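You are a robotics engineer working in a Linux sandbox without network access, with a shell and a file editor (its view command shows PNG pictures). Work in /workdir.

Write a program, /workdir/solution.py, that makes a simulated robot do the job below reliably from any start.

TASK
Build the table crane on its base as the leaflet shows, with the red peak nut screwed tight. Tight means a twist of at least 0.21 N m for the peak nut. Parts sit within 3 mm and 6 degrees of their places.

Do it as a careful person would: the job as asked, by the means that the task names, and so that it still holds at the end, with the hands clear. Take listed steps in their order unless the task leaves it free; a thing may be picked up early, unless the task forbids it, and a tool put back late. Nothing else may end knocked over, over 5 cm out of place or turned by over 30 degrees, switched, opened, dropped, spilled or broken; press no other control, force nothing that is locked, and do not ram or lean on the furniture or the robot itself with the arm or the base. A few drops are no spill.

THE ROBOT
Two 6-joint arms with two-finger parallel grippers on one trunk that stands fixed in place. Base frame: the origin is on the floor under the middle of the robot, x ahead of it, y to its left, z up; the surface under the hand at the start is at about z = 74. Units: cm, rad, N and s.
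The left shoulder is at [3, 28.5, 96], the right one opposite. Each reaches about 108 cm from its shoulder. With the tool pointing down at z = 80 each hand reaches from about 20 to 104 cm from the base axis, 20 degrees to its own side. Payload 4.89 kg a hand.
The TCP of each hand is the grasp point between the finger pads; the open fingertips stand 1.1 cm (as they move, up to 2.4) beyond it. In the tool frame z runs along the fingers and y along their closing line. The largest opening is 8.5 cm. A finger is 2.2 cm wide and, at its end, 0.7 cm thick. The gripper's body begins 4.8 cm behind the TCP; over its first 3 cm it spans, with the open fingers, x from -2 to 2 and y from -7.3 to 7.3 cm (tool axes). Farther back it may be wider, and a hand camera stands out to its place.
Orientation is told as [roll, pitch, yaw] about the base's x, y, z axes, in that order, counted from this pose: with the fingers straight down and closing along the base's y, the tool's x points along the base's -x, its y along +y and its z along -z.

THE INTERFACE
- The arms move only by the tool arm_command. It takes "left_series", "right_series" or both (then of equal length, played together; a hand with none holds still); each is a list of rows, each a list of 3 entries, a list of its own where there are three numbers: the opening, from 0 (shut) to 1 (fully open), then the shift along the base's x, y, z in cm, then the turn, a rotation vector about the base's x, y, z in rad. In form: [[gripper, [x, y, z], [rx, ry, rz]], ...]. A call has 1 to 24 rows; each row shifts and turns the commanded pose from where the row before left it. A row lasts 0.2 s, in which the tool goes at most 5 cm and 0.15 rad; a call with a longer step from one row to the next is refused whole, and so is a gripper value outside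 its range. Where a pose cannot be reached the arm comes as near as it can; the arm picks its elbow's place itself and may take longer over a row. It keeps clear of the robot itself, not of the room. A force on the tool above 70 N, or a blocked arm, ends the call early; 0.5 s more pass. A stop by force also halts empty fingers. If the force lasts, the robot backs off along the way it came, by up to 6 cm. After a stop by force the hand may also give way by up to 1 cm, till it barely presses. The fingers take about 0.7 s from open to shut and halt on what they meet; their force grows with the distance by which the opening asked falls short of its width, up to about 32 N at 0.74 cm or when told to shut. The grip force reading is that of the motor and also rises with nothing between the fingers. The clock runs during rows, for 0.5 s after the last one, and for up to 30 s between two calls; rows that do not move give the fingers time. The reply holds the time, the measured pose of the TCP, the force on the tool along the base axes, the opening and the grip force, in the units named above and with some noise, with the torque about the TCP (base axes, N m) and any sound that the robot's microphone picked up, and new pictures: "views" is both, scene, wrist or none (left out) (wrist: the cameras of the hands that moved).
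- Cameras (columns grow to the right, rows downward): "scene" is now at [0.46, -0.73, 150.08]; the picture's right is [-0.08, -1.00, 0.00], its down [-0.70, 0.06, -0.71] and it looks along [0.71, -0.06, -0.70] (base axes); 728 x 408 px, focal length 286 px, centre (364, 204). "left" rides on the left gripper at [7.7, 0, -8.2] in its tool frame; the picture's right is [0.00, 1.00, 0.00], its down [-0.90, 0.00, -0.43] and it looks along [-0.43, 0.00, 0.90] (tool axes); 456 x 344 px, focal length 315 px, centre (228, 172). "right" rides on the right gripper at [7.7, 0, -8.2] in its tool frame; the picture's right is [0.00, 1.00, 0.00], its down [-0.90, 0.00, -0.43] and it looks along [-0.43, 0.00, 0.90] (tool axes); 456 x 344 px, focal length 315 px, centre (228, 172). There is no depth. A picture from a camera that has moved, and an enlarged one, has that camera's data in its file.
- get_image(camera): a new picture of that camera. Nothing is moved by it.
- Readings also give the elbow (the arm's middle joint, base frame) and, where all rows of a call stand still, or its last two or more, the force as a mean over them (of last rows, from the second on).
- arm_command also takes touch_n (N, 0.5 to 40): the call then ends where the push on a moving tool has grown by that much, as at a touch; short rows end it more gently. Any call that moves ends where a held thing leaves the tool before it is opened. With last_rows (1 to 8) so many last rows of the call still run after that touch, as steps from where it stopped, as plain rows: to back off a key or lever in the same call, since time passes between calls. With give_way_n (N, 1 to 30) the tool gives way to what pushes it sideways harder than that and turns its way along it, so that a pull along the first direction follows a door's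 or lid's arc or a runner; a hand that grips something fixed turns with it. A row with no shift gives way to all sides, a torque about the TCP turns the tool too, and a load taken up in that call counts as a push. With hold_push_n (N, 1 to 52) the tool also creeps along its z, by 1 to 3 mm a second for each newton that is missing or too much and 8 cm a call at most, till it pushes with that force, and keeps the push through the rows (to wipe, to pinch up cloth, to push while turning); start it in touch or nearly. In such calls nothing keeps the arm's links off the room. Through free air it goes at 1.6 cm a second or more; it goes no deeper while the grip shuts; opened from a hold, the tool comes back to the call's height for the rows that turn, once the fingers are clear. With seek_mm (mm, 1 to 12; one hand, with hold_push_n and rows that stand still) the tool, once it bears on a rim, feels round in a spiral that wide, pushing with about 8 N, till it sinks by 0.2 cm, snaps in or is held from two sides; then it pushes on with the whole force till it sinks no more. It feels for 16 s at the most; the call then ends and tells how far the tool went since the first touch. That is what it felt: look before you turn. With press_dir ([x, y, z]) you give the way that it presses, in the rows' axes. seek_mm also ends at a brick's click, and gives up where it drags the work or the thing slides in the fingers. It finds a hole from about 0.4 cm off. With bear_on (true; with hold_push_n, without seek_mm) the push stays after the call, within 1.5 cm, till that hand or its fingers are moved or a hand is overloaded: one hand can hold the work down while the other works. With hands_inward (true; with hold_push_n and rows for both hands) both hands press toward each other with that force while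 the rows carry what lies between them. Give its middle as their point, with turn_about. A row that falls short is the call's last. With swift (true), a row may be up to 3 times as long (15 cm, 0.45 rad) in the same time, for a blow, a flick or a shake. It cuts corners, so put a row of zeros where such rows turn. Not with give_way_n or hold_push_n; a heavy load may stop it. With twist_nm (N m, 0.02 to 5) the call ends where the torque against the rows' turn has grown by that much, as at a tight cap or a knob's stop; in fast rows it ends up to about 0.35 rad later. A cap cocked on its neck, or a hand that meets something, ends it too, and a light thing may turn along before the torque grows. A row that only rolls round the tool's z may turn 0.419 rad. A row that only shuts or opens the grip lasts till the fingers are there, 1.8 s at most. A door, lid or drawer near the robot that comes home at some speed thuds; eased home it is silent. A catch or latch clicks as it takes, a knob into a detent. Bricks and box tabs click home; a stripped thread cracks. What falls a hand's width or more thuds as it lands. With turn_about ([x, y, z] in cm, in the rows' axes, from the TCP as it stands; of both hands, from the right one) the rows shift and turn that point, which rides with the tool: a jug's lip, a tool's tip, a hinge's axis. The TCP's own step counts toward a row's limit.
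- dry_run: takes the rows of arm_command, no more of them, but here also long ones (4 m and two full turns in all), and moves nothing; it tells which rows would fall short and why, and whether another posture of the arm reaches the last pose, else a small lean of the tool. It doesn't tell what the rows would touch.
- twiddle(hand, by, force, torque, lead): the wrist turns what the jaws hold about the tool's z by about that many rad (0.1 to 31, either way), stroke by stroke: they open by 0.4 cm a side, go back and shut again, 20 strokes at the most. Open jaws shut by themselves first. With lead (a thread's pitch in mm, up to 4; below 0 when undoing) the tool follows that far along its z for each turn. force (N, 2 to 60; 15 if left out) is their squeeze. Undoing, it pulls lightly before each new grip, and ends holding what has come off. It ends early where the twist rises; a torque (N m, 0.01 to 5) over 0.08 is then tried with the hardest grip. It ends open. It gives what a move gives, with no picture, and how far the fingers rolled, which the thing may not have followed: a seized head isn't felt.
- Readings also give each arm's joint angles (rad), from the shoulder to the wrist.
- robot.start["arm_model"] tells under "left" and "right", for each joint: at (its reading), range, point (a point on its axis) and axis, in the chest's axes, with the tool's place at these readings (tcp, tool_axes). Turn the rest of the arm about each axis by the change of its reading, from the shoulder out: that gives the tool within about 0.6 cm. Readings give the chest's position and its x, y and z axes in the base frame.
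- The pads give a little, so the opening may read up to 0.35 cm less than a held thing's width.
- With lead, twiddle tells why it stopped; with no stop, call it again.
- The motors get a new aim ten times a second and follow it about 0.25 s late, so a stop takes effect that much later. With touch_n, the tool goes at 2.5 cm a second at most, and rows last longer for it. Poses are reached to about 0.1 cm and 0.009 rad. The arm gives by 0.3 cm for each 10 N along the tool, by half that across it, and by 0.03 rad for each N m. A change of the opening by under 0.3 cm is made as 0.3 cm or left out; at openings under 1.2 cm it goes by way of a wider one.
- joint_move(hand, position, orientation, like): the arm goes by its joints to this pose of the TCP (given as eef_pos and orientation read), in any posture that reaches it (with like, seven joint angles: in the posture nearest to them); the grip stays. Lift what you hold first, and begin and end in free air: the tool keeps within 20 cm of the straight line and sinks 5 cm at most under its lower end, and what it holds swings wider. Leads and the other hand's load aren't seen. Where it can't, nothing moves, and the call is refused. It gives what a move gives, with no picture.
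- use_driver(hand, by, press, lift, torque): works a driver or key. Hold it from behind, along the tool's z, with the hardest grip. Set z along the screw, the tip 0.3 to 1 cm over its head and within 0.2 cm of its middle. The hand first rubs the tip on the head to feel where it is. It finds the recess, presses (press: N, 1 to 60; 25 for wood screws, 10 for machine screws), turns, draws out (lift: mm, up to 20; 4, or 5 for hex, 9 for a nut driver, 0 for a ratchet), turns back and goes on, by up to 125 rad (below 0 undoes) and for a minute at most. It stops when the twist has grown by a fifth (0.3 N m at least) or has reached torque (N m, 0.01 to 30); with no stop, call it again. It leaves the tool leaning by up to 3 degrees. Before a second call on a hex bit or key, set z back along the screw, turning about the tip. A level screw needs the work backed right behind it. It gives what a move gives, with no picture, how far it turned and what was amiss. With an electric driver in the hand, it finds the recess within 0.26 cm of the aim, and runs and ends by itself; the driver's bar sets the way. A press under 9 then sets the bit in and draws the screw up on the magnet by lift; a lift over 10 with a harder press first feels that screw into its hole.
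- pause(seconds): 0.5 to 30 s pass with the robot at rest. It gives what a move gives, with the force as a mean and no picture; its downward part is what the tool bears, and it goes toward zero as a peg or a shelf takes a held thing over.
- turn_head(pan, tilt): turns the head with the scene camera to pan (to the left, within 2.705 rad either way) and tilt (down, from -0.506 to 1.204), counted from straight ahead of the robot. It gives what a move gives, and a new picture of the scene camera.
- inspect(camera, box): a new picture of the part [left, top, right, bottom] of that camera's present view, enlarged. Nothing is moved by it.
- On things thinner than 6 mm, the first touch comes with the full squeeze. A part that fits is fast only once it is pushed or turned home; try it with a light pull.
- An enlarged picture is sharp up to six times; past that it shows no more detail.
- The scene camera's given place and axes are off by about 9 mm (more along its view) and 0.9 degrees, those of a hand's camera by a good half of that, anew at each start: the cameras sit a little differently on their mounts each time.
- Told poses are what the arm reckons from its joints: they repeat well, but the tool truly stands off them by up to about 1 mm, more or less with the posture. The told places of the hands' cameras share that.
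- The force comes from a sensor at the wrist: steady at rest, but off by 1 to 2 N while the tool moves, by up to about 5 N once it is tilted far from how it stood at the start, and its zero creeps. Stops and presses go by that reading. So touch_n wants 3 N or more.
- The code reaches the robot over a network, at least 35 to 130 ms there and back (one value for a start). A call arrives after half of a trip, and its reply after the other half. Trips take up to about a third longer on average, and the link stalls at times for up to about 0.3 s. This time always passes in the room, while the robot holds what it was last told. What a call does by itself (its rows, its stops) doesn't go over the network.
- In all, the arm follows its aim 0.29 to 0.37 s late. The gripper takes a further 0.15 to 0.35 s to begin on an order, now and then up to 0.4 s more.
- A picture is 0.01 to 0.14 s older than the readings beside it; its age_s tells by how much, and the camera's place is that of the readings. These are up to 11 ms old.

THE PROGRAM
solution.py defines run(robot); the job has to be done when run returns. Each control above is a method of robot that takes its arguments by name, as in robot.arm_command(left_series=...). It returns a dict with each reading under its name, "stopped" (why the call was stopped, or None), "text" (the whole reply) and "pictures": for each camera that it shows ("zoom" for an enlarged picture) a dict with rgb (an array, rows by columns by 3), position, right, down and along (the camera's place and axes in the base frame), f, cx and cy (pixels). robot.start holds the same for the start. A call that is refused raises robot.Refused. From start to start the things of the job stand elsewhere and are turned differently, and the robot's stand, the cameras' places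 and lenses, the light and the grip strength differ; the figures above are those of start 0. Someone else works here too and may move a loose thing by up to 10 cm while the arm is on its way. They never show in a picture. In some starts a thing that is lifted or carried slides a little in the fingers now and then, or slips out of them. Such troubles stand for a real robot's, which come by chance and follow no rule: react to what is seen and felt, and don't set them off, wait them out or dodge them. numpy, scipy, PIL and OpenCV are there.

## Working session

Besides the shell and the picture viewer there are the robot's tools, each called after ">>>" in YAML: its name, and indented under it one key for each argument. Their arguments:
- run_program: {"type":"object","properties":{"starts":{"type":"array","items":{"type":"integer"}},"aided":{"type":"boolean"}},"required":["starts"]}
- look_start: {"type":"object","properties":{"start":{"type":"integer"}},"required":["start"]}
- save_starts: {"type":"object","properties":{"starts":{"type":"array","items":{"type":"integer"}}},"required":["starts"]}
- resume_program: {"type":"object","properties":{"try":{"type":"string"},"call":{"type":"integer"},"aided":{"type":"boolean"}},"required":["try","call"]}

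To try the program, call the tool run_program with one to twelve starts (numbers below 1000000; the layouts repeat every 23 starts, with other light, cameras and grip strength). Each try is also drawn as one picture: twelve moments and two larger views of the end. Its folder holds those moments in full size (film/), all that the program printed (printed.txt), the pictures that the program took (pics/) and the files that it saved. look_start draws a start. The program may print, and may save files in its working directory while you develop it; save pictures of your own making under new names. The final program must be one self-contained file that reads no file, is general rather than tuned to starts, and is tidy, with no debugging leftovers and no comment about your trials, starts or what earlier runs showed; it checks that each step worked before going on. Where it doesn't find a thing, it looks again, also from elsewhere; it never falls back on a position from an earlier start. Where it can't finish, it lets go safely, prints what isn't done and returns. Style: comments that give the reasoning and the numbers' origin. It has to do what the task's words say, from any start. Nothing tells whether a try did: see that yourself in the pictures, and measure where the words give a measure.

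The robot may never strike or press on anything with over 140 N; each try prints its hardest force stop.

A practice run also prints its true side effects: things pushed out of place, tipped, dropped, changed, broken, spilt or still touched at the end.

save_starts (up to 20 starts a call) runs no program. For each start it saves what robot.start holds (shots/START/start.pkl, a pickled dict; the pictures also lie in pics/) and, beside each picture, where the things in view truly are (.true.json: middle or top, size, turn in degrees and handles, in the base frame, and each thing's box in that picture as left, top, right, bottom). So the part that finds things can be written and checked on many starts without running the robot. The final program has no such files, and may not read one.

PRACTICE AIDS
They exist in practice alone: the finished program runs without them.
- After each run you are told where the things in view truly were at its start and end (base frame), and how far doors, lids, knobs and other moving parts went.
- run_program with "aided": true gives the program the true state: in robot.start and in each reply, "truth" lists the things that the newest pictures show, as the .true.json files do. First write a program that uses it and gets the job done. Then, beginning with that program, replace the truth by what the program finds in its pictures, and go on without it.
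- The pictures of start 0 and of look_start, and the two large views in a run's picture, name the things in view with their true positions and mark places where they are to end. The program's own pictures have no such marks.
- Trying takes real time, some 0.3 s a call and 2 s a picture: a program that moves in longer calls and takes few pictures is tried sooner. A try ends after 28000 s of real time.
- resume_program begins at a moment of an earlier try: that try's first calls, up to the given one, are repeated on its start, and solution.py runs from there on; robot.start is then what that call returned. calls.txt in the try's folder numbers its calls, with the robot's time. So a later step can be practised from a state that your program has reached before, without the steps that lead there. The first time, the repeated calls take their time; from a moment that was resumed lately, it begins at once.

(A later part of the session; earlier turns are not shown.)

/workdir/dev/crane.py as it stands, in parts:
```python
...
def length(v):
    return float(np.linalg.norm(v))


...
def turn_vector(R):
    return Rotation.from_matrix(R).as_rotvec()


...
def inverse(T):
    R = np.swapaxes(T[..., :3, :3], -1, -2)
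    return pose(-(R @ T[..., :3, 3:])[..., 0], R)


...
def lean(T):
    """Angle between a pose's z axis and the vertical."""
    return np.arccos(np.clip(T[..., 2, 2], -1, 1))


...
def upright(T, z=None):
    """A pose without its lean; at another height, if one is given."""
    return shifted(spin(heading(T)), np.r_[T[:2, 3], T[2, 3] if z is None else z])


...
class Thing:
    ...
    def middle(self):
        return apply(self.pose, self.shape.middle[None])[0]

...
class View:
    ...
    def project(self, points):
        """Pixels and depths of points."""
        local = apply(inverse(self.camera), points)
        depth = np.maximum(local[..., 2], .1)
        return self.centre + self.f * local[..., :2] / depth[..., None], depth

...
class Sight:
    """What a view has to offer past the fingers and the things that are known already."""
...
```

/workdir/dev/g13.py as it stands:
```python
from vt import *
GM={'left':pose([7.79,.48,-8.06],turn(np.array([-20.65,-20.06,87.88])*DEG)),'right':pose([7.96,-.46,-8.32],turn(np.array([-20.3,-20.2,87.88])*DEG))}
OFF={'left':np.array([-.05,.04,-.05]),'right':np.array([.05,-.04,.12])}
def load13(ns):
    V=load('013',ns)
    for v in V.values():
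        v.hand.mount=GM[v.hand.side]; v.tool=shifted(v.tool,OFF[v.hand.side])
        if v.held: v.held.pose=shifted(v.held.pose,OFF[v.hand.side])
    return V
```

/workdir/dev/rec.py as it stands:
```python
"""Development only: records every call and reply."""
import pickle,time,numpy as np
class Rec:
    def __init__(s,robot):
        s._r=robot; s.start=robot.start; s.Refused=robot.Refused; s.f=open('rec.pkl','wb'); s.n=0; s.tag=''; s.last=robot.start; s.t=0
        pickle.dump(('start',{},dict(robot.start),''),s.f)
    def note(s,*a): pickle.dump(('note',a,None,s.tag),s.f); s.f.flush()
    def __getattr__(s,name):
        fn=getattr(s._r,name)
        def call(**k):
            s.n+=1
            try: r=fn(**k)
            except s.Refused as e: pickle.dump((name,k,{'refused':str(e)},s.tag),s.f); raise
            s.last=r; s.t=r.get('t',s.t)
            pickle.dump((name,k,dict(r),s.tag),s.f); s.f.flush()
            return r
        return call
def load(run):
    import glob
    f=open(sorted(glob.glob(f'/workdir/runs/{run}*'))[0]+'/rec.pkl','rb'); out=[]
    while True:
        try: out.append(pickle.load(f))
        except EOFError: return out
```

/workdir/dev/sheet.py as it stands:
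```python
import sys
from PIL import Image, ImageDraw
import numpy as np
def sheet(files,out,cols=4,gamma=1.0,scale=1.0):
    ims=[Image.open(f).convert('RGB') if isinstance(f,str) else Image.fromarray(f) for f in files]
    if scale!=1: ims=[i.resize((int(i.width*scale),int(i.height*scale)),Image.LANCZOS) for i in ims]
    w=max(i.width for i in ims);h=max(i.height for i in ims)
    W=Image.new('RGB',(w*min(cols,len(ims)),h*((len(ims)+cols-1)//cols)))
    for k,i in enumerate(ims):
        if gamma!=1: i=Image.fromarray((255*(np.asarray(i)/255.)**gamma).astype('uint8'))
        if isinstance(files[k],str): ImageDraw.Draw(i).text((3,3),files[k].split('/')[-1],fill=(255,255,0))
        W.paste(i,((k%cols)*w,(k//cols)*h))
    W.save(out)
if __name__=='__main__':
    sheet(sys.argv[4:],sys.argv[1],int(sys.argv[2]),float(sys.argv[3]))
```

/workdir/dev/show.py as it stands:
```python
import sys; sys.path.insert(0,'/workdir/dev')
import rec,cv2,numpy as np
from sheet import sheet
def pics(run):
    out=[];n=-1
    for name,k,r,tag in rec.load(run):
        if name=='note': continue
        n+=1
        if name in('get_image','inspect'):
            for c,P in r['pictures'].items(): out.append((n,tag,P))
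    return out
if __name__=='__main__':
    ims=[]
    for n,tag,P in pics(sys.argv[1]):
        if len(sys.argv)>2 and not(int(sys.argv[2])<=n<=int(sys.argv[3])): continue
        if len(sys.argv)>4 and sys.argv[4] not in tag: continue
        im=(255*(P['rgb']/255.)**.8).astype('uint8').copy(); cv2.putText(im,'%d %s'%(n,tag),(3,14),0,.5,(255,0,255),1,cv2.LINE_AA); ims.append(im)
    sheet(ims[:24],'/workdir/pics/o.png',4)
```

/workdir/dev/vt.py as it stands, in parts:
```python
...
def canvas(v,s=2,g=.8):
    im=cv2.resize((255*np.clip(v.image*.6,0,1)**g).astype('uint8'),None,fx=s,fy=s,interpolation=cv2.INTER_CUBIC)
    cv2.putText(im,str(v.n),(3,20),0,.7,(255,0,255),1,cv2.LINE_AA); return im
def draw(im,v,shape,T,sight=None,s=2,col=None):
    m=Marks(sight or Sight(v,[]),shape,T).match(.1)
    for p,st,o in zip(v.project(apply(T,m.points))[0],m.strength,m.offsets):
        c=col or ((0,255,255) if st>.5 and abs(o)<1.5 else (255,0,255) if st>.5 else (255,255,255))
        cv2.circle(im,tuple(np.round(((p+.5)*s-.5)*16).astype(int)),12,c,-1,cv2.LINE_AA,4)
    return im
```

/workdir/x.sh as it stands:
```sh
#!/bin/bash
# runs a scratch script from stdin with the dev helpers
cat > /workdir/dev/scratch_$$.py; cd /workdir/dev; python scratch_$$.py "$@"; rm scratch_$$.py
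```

View /workdir/pics/o.png

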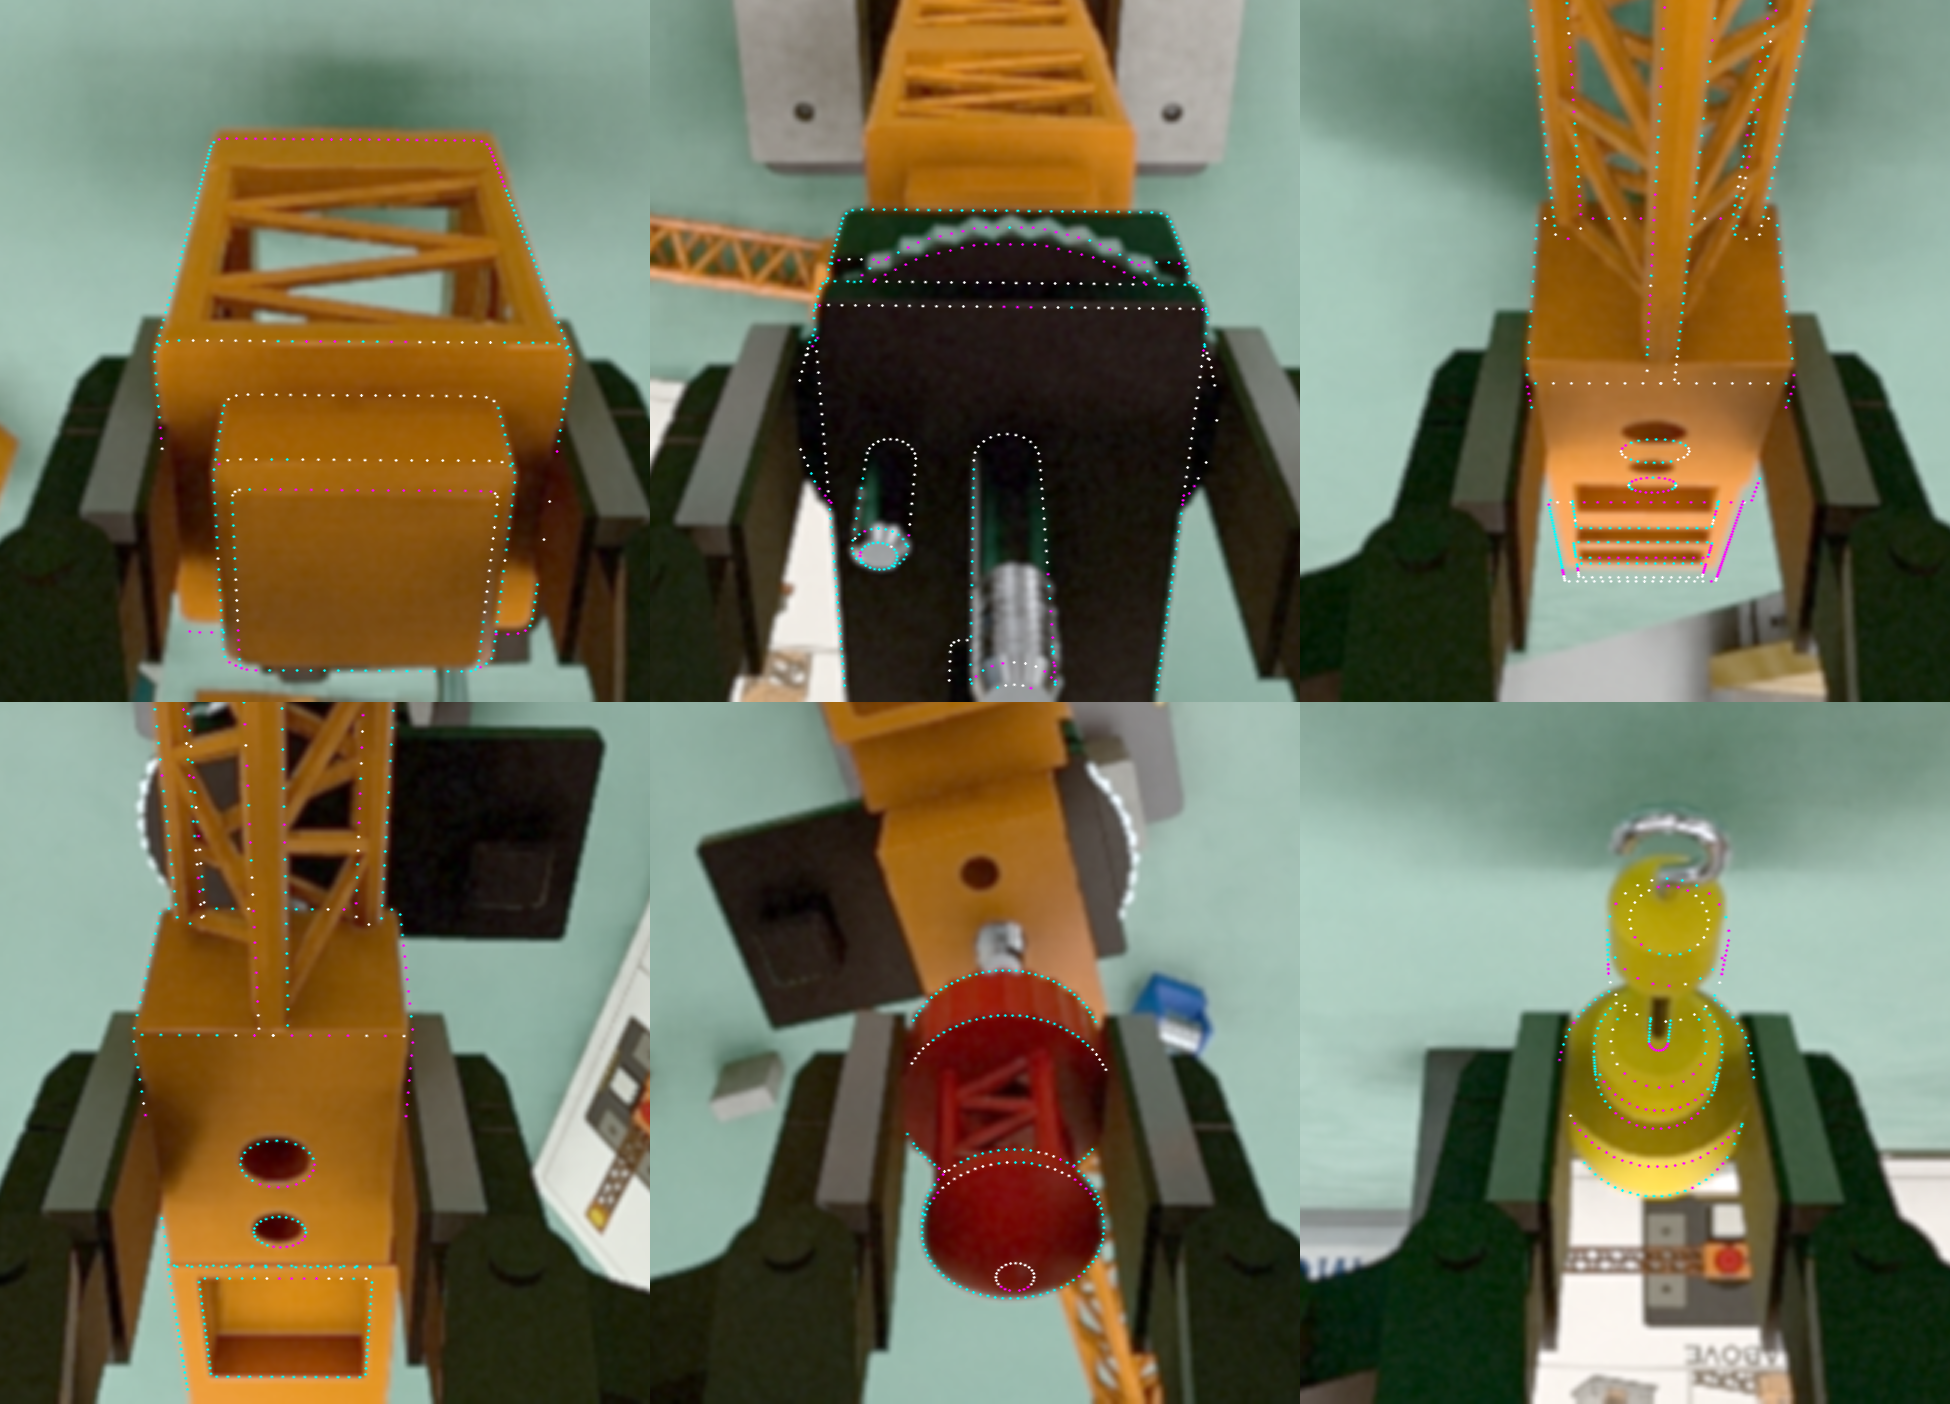

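```bash
cd /workdir && ./x.sh <<'EOF' && echo ok
from g13 import *
V=load13([110,129,153,167,151,165])
ims=[]
for n,v in V.items():
    ms=[t for t in v.things if t.shape.name=='mast']
    t=min(ms,key=lambda t:length(t.middle-v.tool[:3,3]))
    S=[Sight(v,[x for x in v.things if x is not t])]; sh=t.shape
    z=74+{151:1.6,165:7}.get(n,0)
    T=fit(sh,upright(t.pose,z),S,[1,1,.001,.0001,.0001,.1],(.4,.25,.15,.08))
    T2=fit(sh,T,S,[1,1,1,.1,.1,.1],(.25,.15,.08,.08))
    print(n,T[:3,3],T2[:3,3],turn_vector(v.tool[:3,:3].T@T2[:3,:3]@T[:3,:3].T@v.tool[:3,:3])/DEG)
    c=(v.project(t.middle[None])[0][0]*5).astype(int)
    ims.append(draw(canvas(v,5,.6),v,sh,T,s=5)[c[1]-330:c[1]+330,c[0]-300:c[0]+300].copy())
sheet(ims,'/workdir/pics/o.png',3)
EOF
```

```text
110 [ 67.599 -26.785  74.   ] [ 67.602 -26.796  73.992] [ 0.103 -0.03   0.032]
129 [ 67.178 -17.971  74.   ] [ 67.179 -17.978  73.988] [0.066 0.053 0.015]
151 [81.031 -1.213 75.6  ] [80.833 -1.201 75.652] [-0.41   1.502 -0.127]
153 [ 76.588 -29.187  74.   ] [ 76.611 -29.184  73.952] [ 0.103 -0.006  0.042]
165 [81.097 -1.233 81.   ] [81.008 -1.238 80.984] [-0.071  0.845 -0.09 ]
167 [ 78.423 -36.713  74.   ] [ 78.43  -36.674  73.985] [-0.38  -0.079 -0.082]
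ok
```

View /workdir/pics/o.png

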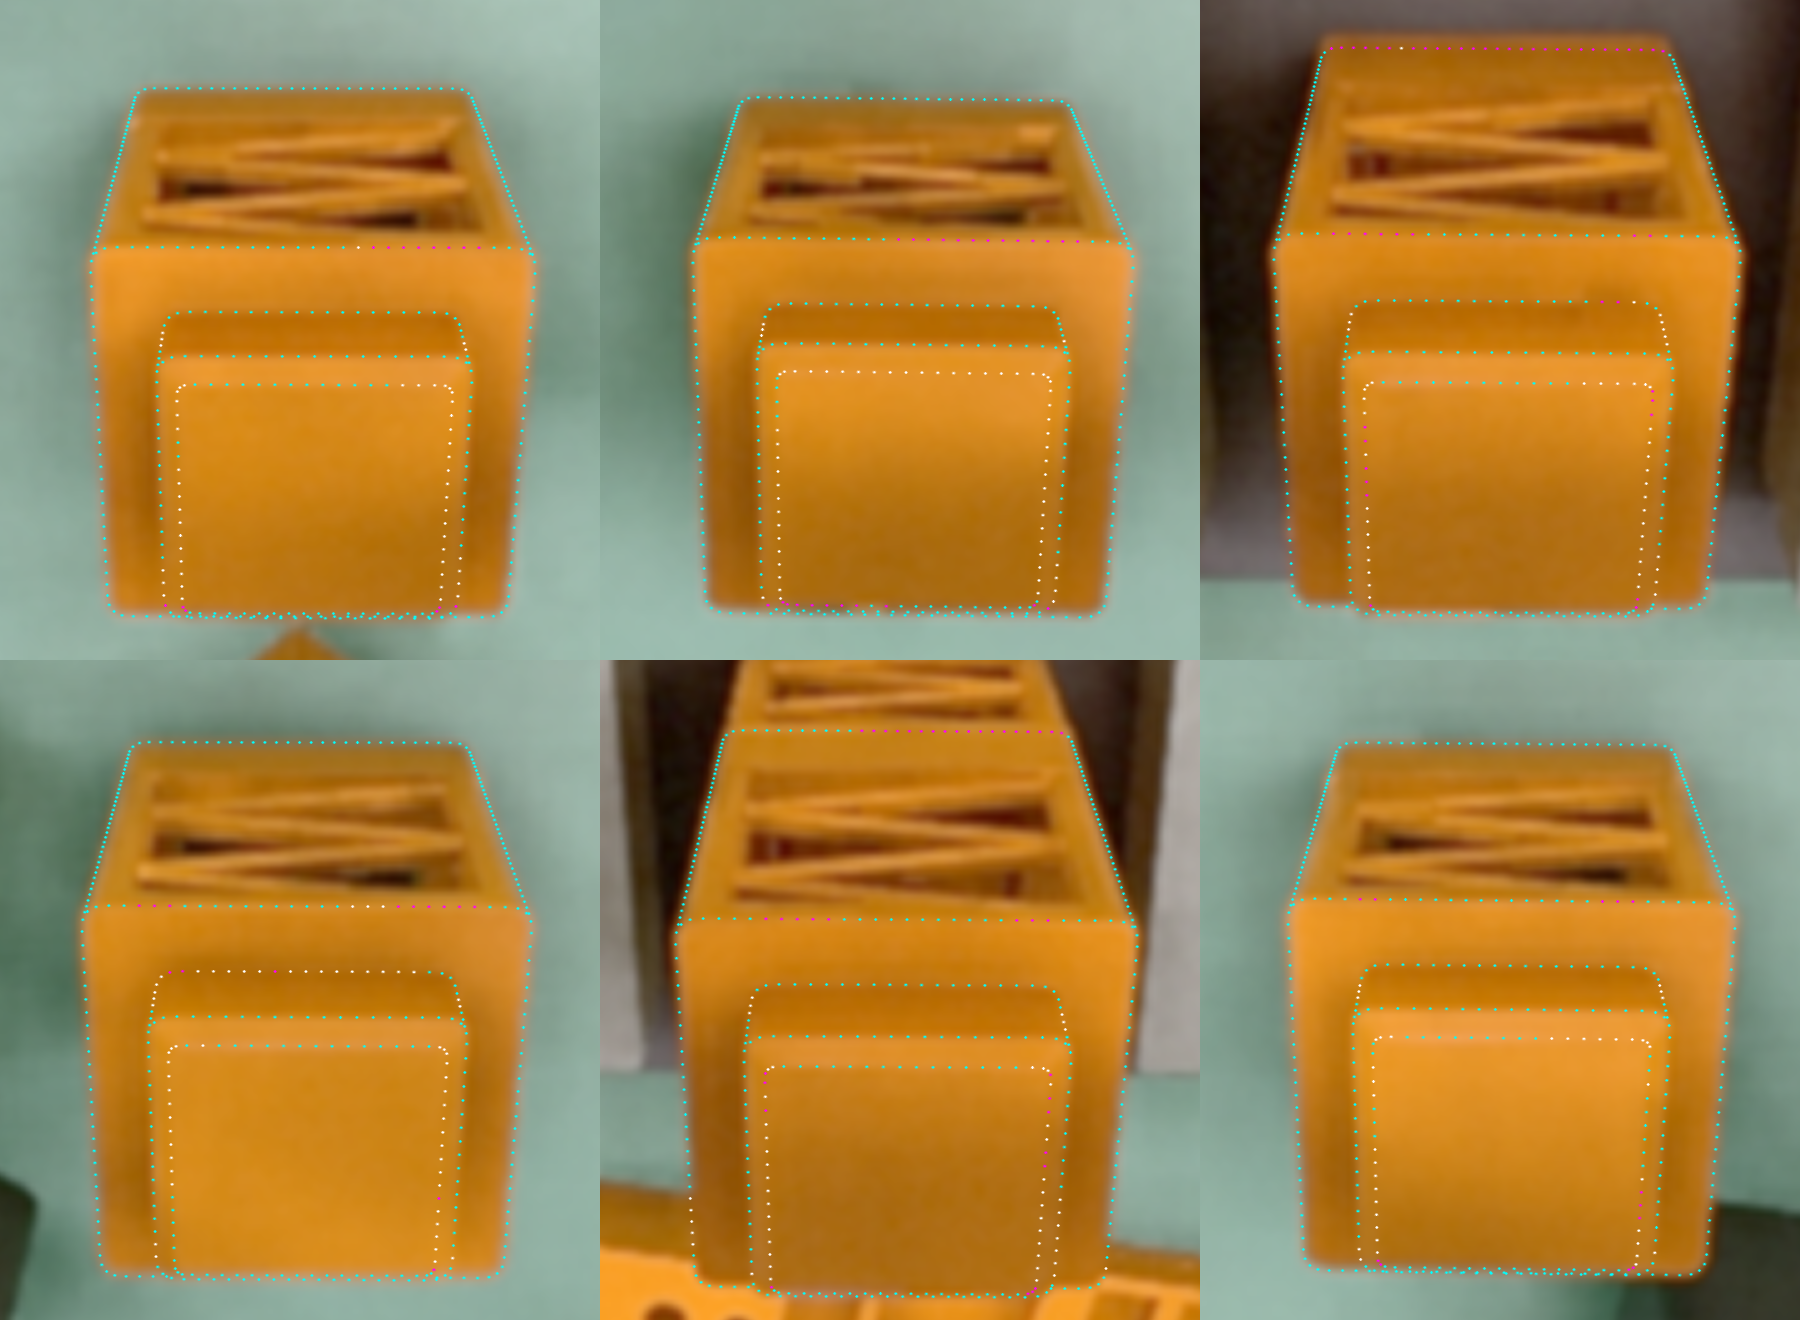

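```bash
cd /workdir && ./x.sh <<'EOF' && echo ok
from g13 import *
V=load13([114,124,135,157,171])
ims=[]
for n in (114,135,171):
    v=V[n]
    S=[Sight(v,[])]; sh=v.held.shape
    T=fit(sh,v.held.pose,S,IN_HAND,(.4,.25,.15,.08),v.tool[:3,:3])
    print(n,(inverse(v.tool)@T)[:3,3],(inverse(v.tool)@v.held.pose)[:3,3],lean(T)/DEG,lean(v.held.pose)/DEG,v.tool[:3,2],v.tool[:3,0],T[:3,2])
    ims.append(draw(canvas(v,4,.7),v,sh,T,s=4)[560:1376,600:1220].copy())
sheet(ims,'/workdir/pics/o.png',3)
EOF
```

```text
114 [0.173 0.041 5.298] [ 0.    -0.     5.191] 2.3252553145988073 0.40107045659212087 [-0.001  0.007 -1.   ] [-0.991 -0.136  0.   ] [ 0.039 -0.011  0.999]
135 [ 0.125 -0.003  5.349] [0.    0.    5.191] 2.550870605826075 0.23623651377699065 [ 0.002 -0.004 -1.   ] [-0.99  -0.14  -0.001] [0.043 0.011 0.999]
171 [0.104 0.045 5.393] [-0.     0.     5.191] 1.9785851991129069 0.25623437897166695 [-0.001 -0.004 -1.   ] [-0.99  -0.144  0.002] [0.035 0.001 0.999]
ok
```

View /workdir/pics/o.png

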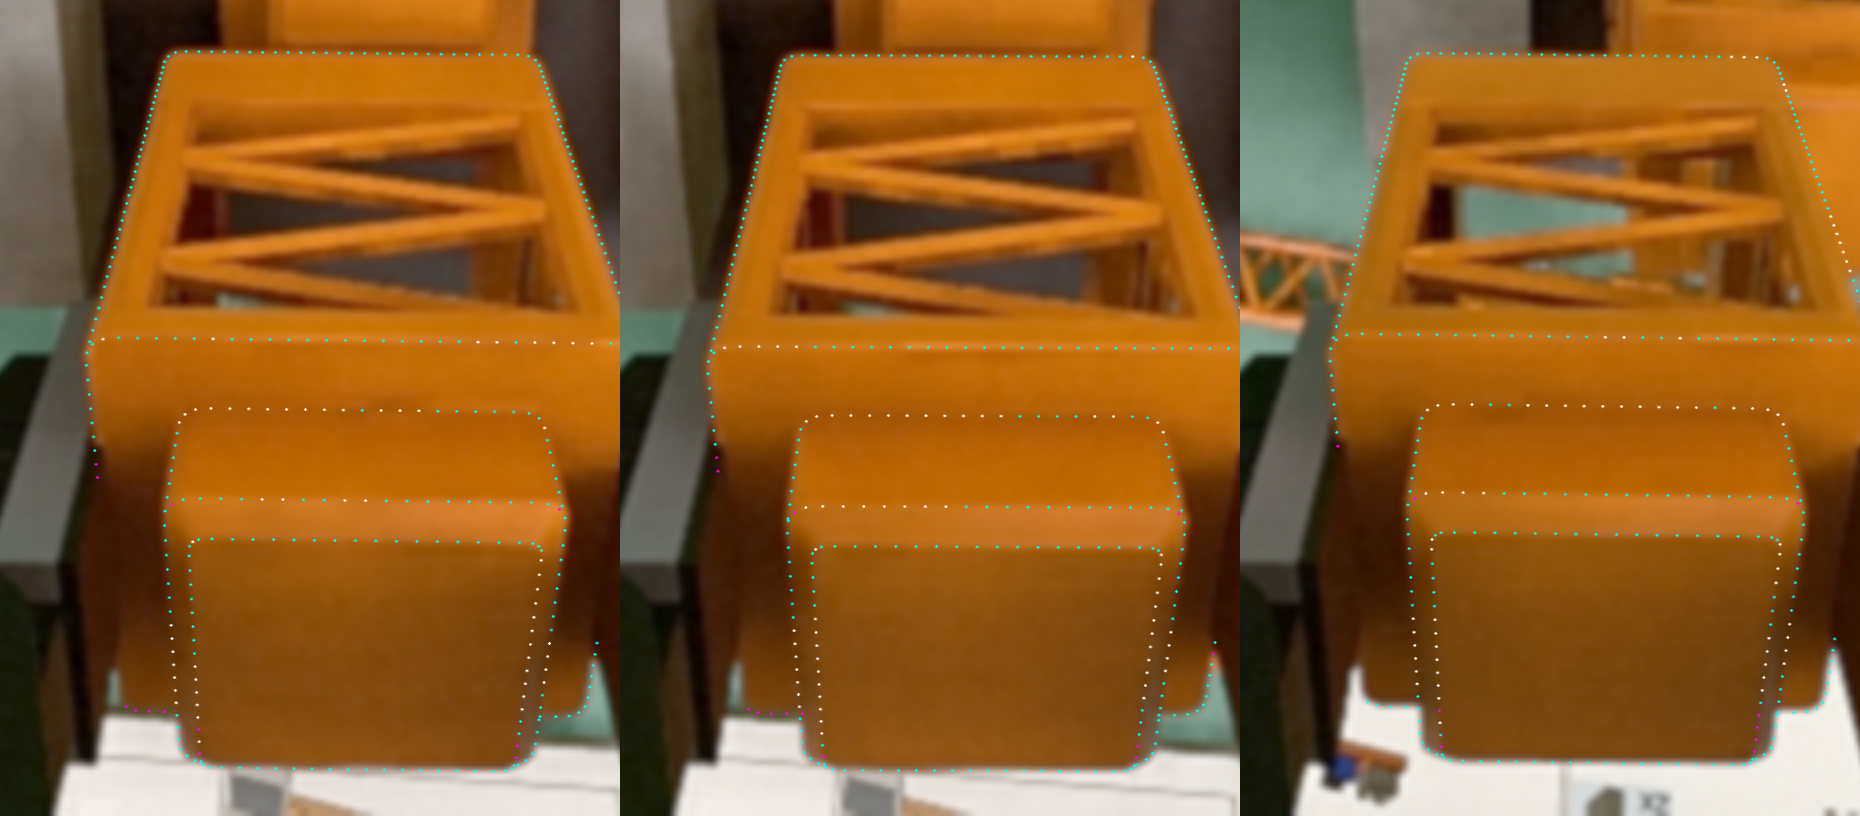

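```bash
cd /workdir && grep -v '^    ' runs/013_start2/notes.txt | sed -n '250,300p' | cut -c1-130 | grep -v built; python dev/show.py 013 372 414
```

```text
328   792 move right hook True 1.14 40.00 41.17
330   796 refit hook [0.85 1.00] [0.18 0.00]
331   799 at pick None [0.05 0.02 0.04]
332   800 gap 2.37 2.40
335   807 in hand hook 0.90 1 [-0.12 -0.02 0.15] [-0.26 -0.54 0.08] 2.37
337   808 in hand hook 0.90 1 [0.00 -0.01 0.00] [-0.10 -0.09 -0.03] 2.37
338   809 above [0.06 -0.04 5.64]
340   819 push 3 None [0.09 -0.01 -0.17] [-0.20 0.90 -0.40]
343   822 seated hook 0.01 0.75 [0.02 -0.01 0.10] [0.14 -0.35 0.59]
347   833 seated hook 0.01 2.10 [0.06 0.00 0.07] [3.48 4.02 -2.11]
347   833 !! Step 11: the hook does not sit in its place.
351   840 found hook 0.81 [82.76 -13.80 75.38] 80.24 0
351   840 move right hook True 3.08 40.00 40.24
354   854 refit hook [0.81 1.00] [0.09 0.01]
355   871 at pick None [0.01 -0.00 -0.04]
356   872 gap 2.41 2.40
360   885 in hand hook 0.80 1 [-0.08 0.01 0.06] [0.12 0.91 0.10] 2.37
362   886 in hand hook 0.81 1 [-0.06 0.00 0.03] [0.11 1.80 0.09] 2.37
363   888 above [-0.01 -0.04 5.73]
365   897 push 3 None [-0.01 -0.04 -0.06] [0.10 0.80 -0.80]
368   900 seated hook 0.00 1.00 [0.00 0.01 -0.00] [-0.04 0.00 -0.01]
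372   908 seated hook 0.00 2.32 [0.07 0.13 -0.35] [7.04 4.24 1.89]
372   908 !! Step 11: the hook does not sit in its place.
414   987 !! Step 11: no hand can take the hook to its place.
457  1074 !! Step 11: no hand can take the hook to its place.
499  1159 !! Step 11: no hand can take the hook to its place.
542  1246 !! Step 11: no hand can take the hook to its place.
584  1331 !! Step 11: no hand can take the hook to its place.
627  1418 !! Step 11: no hand can take the hook to its place.
669  1503 !! Step 11: no hand can take the hook to its place.
712  1590 !! Step 11: no hand can take the hook to its place.
```

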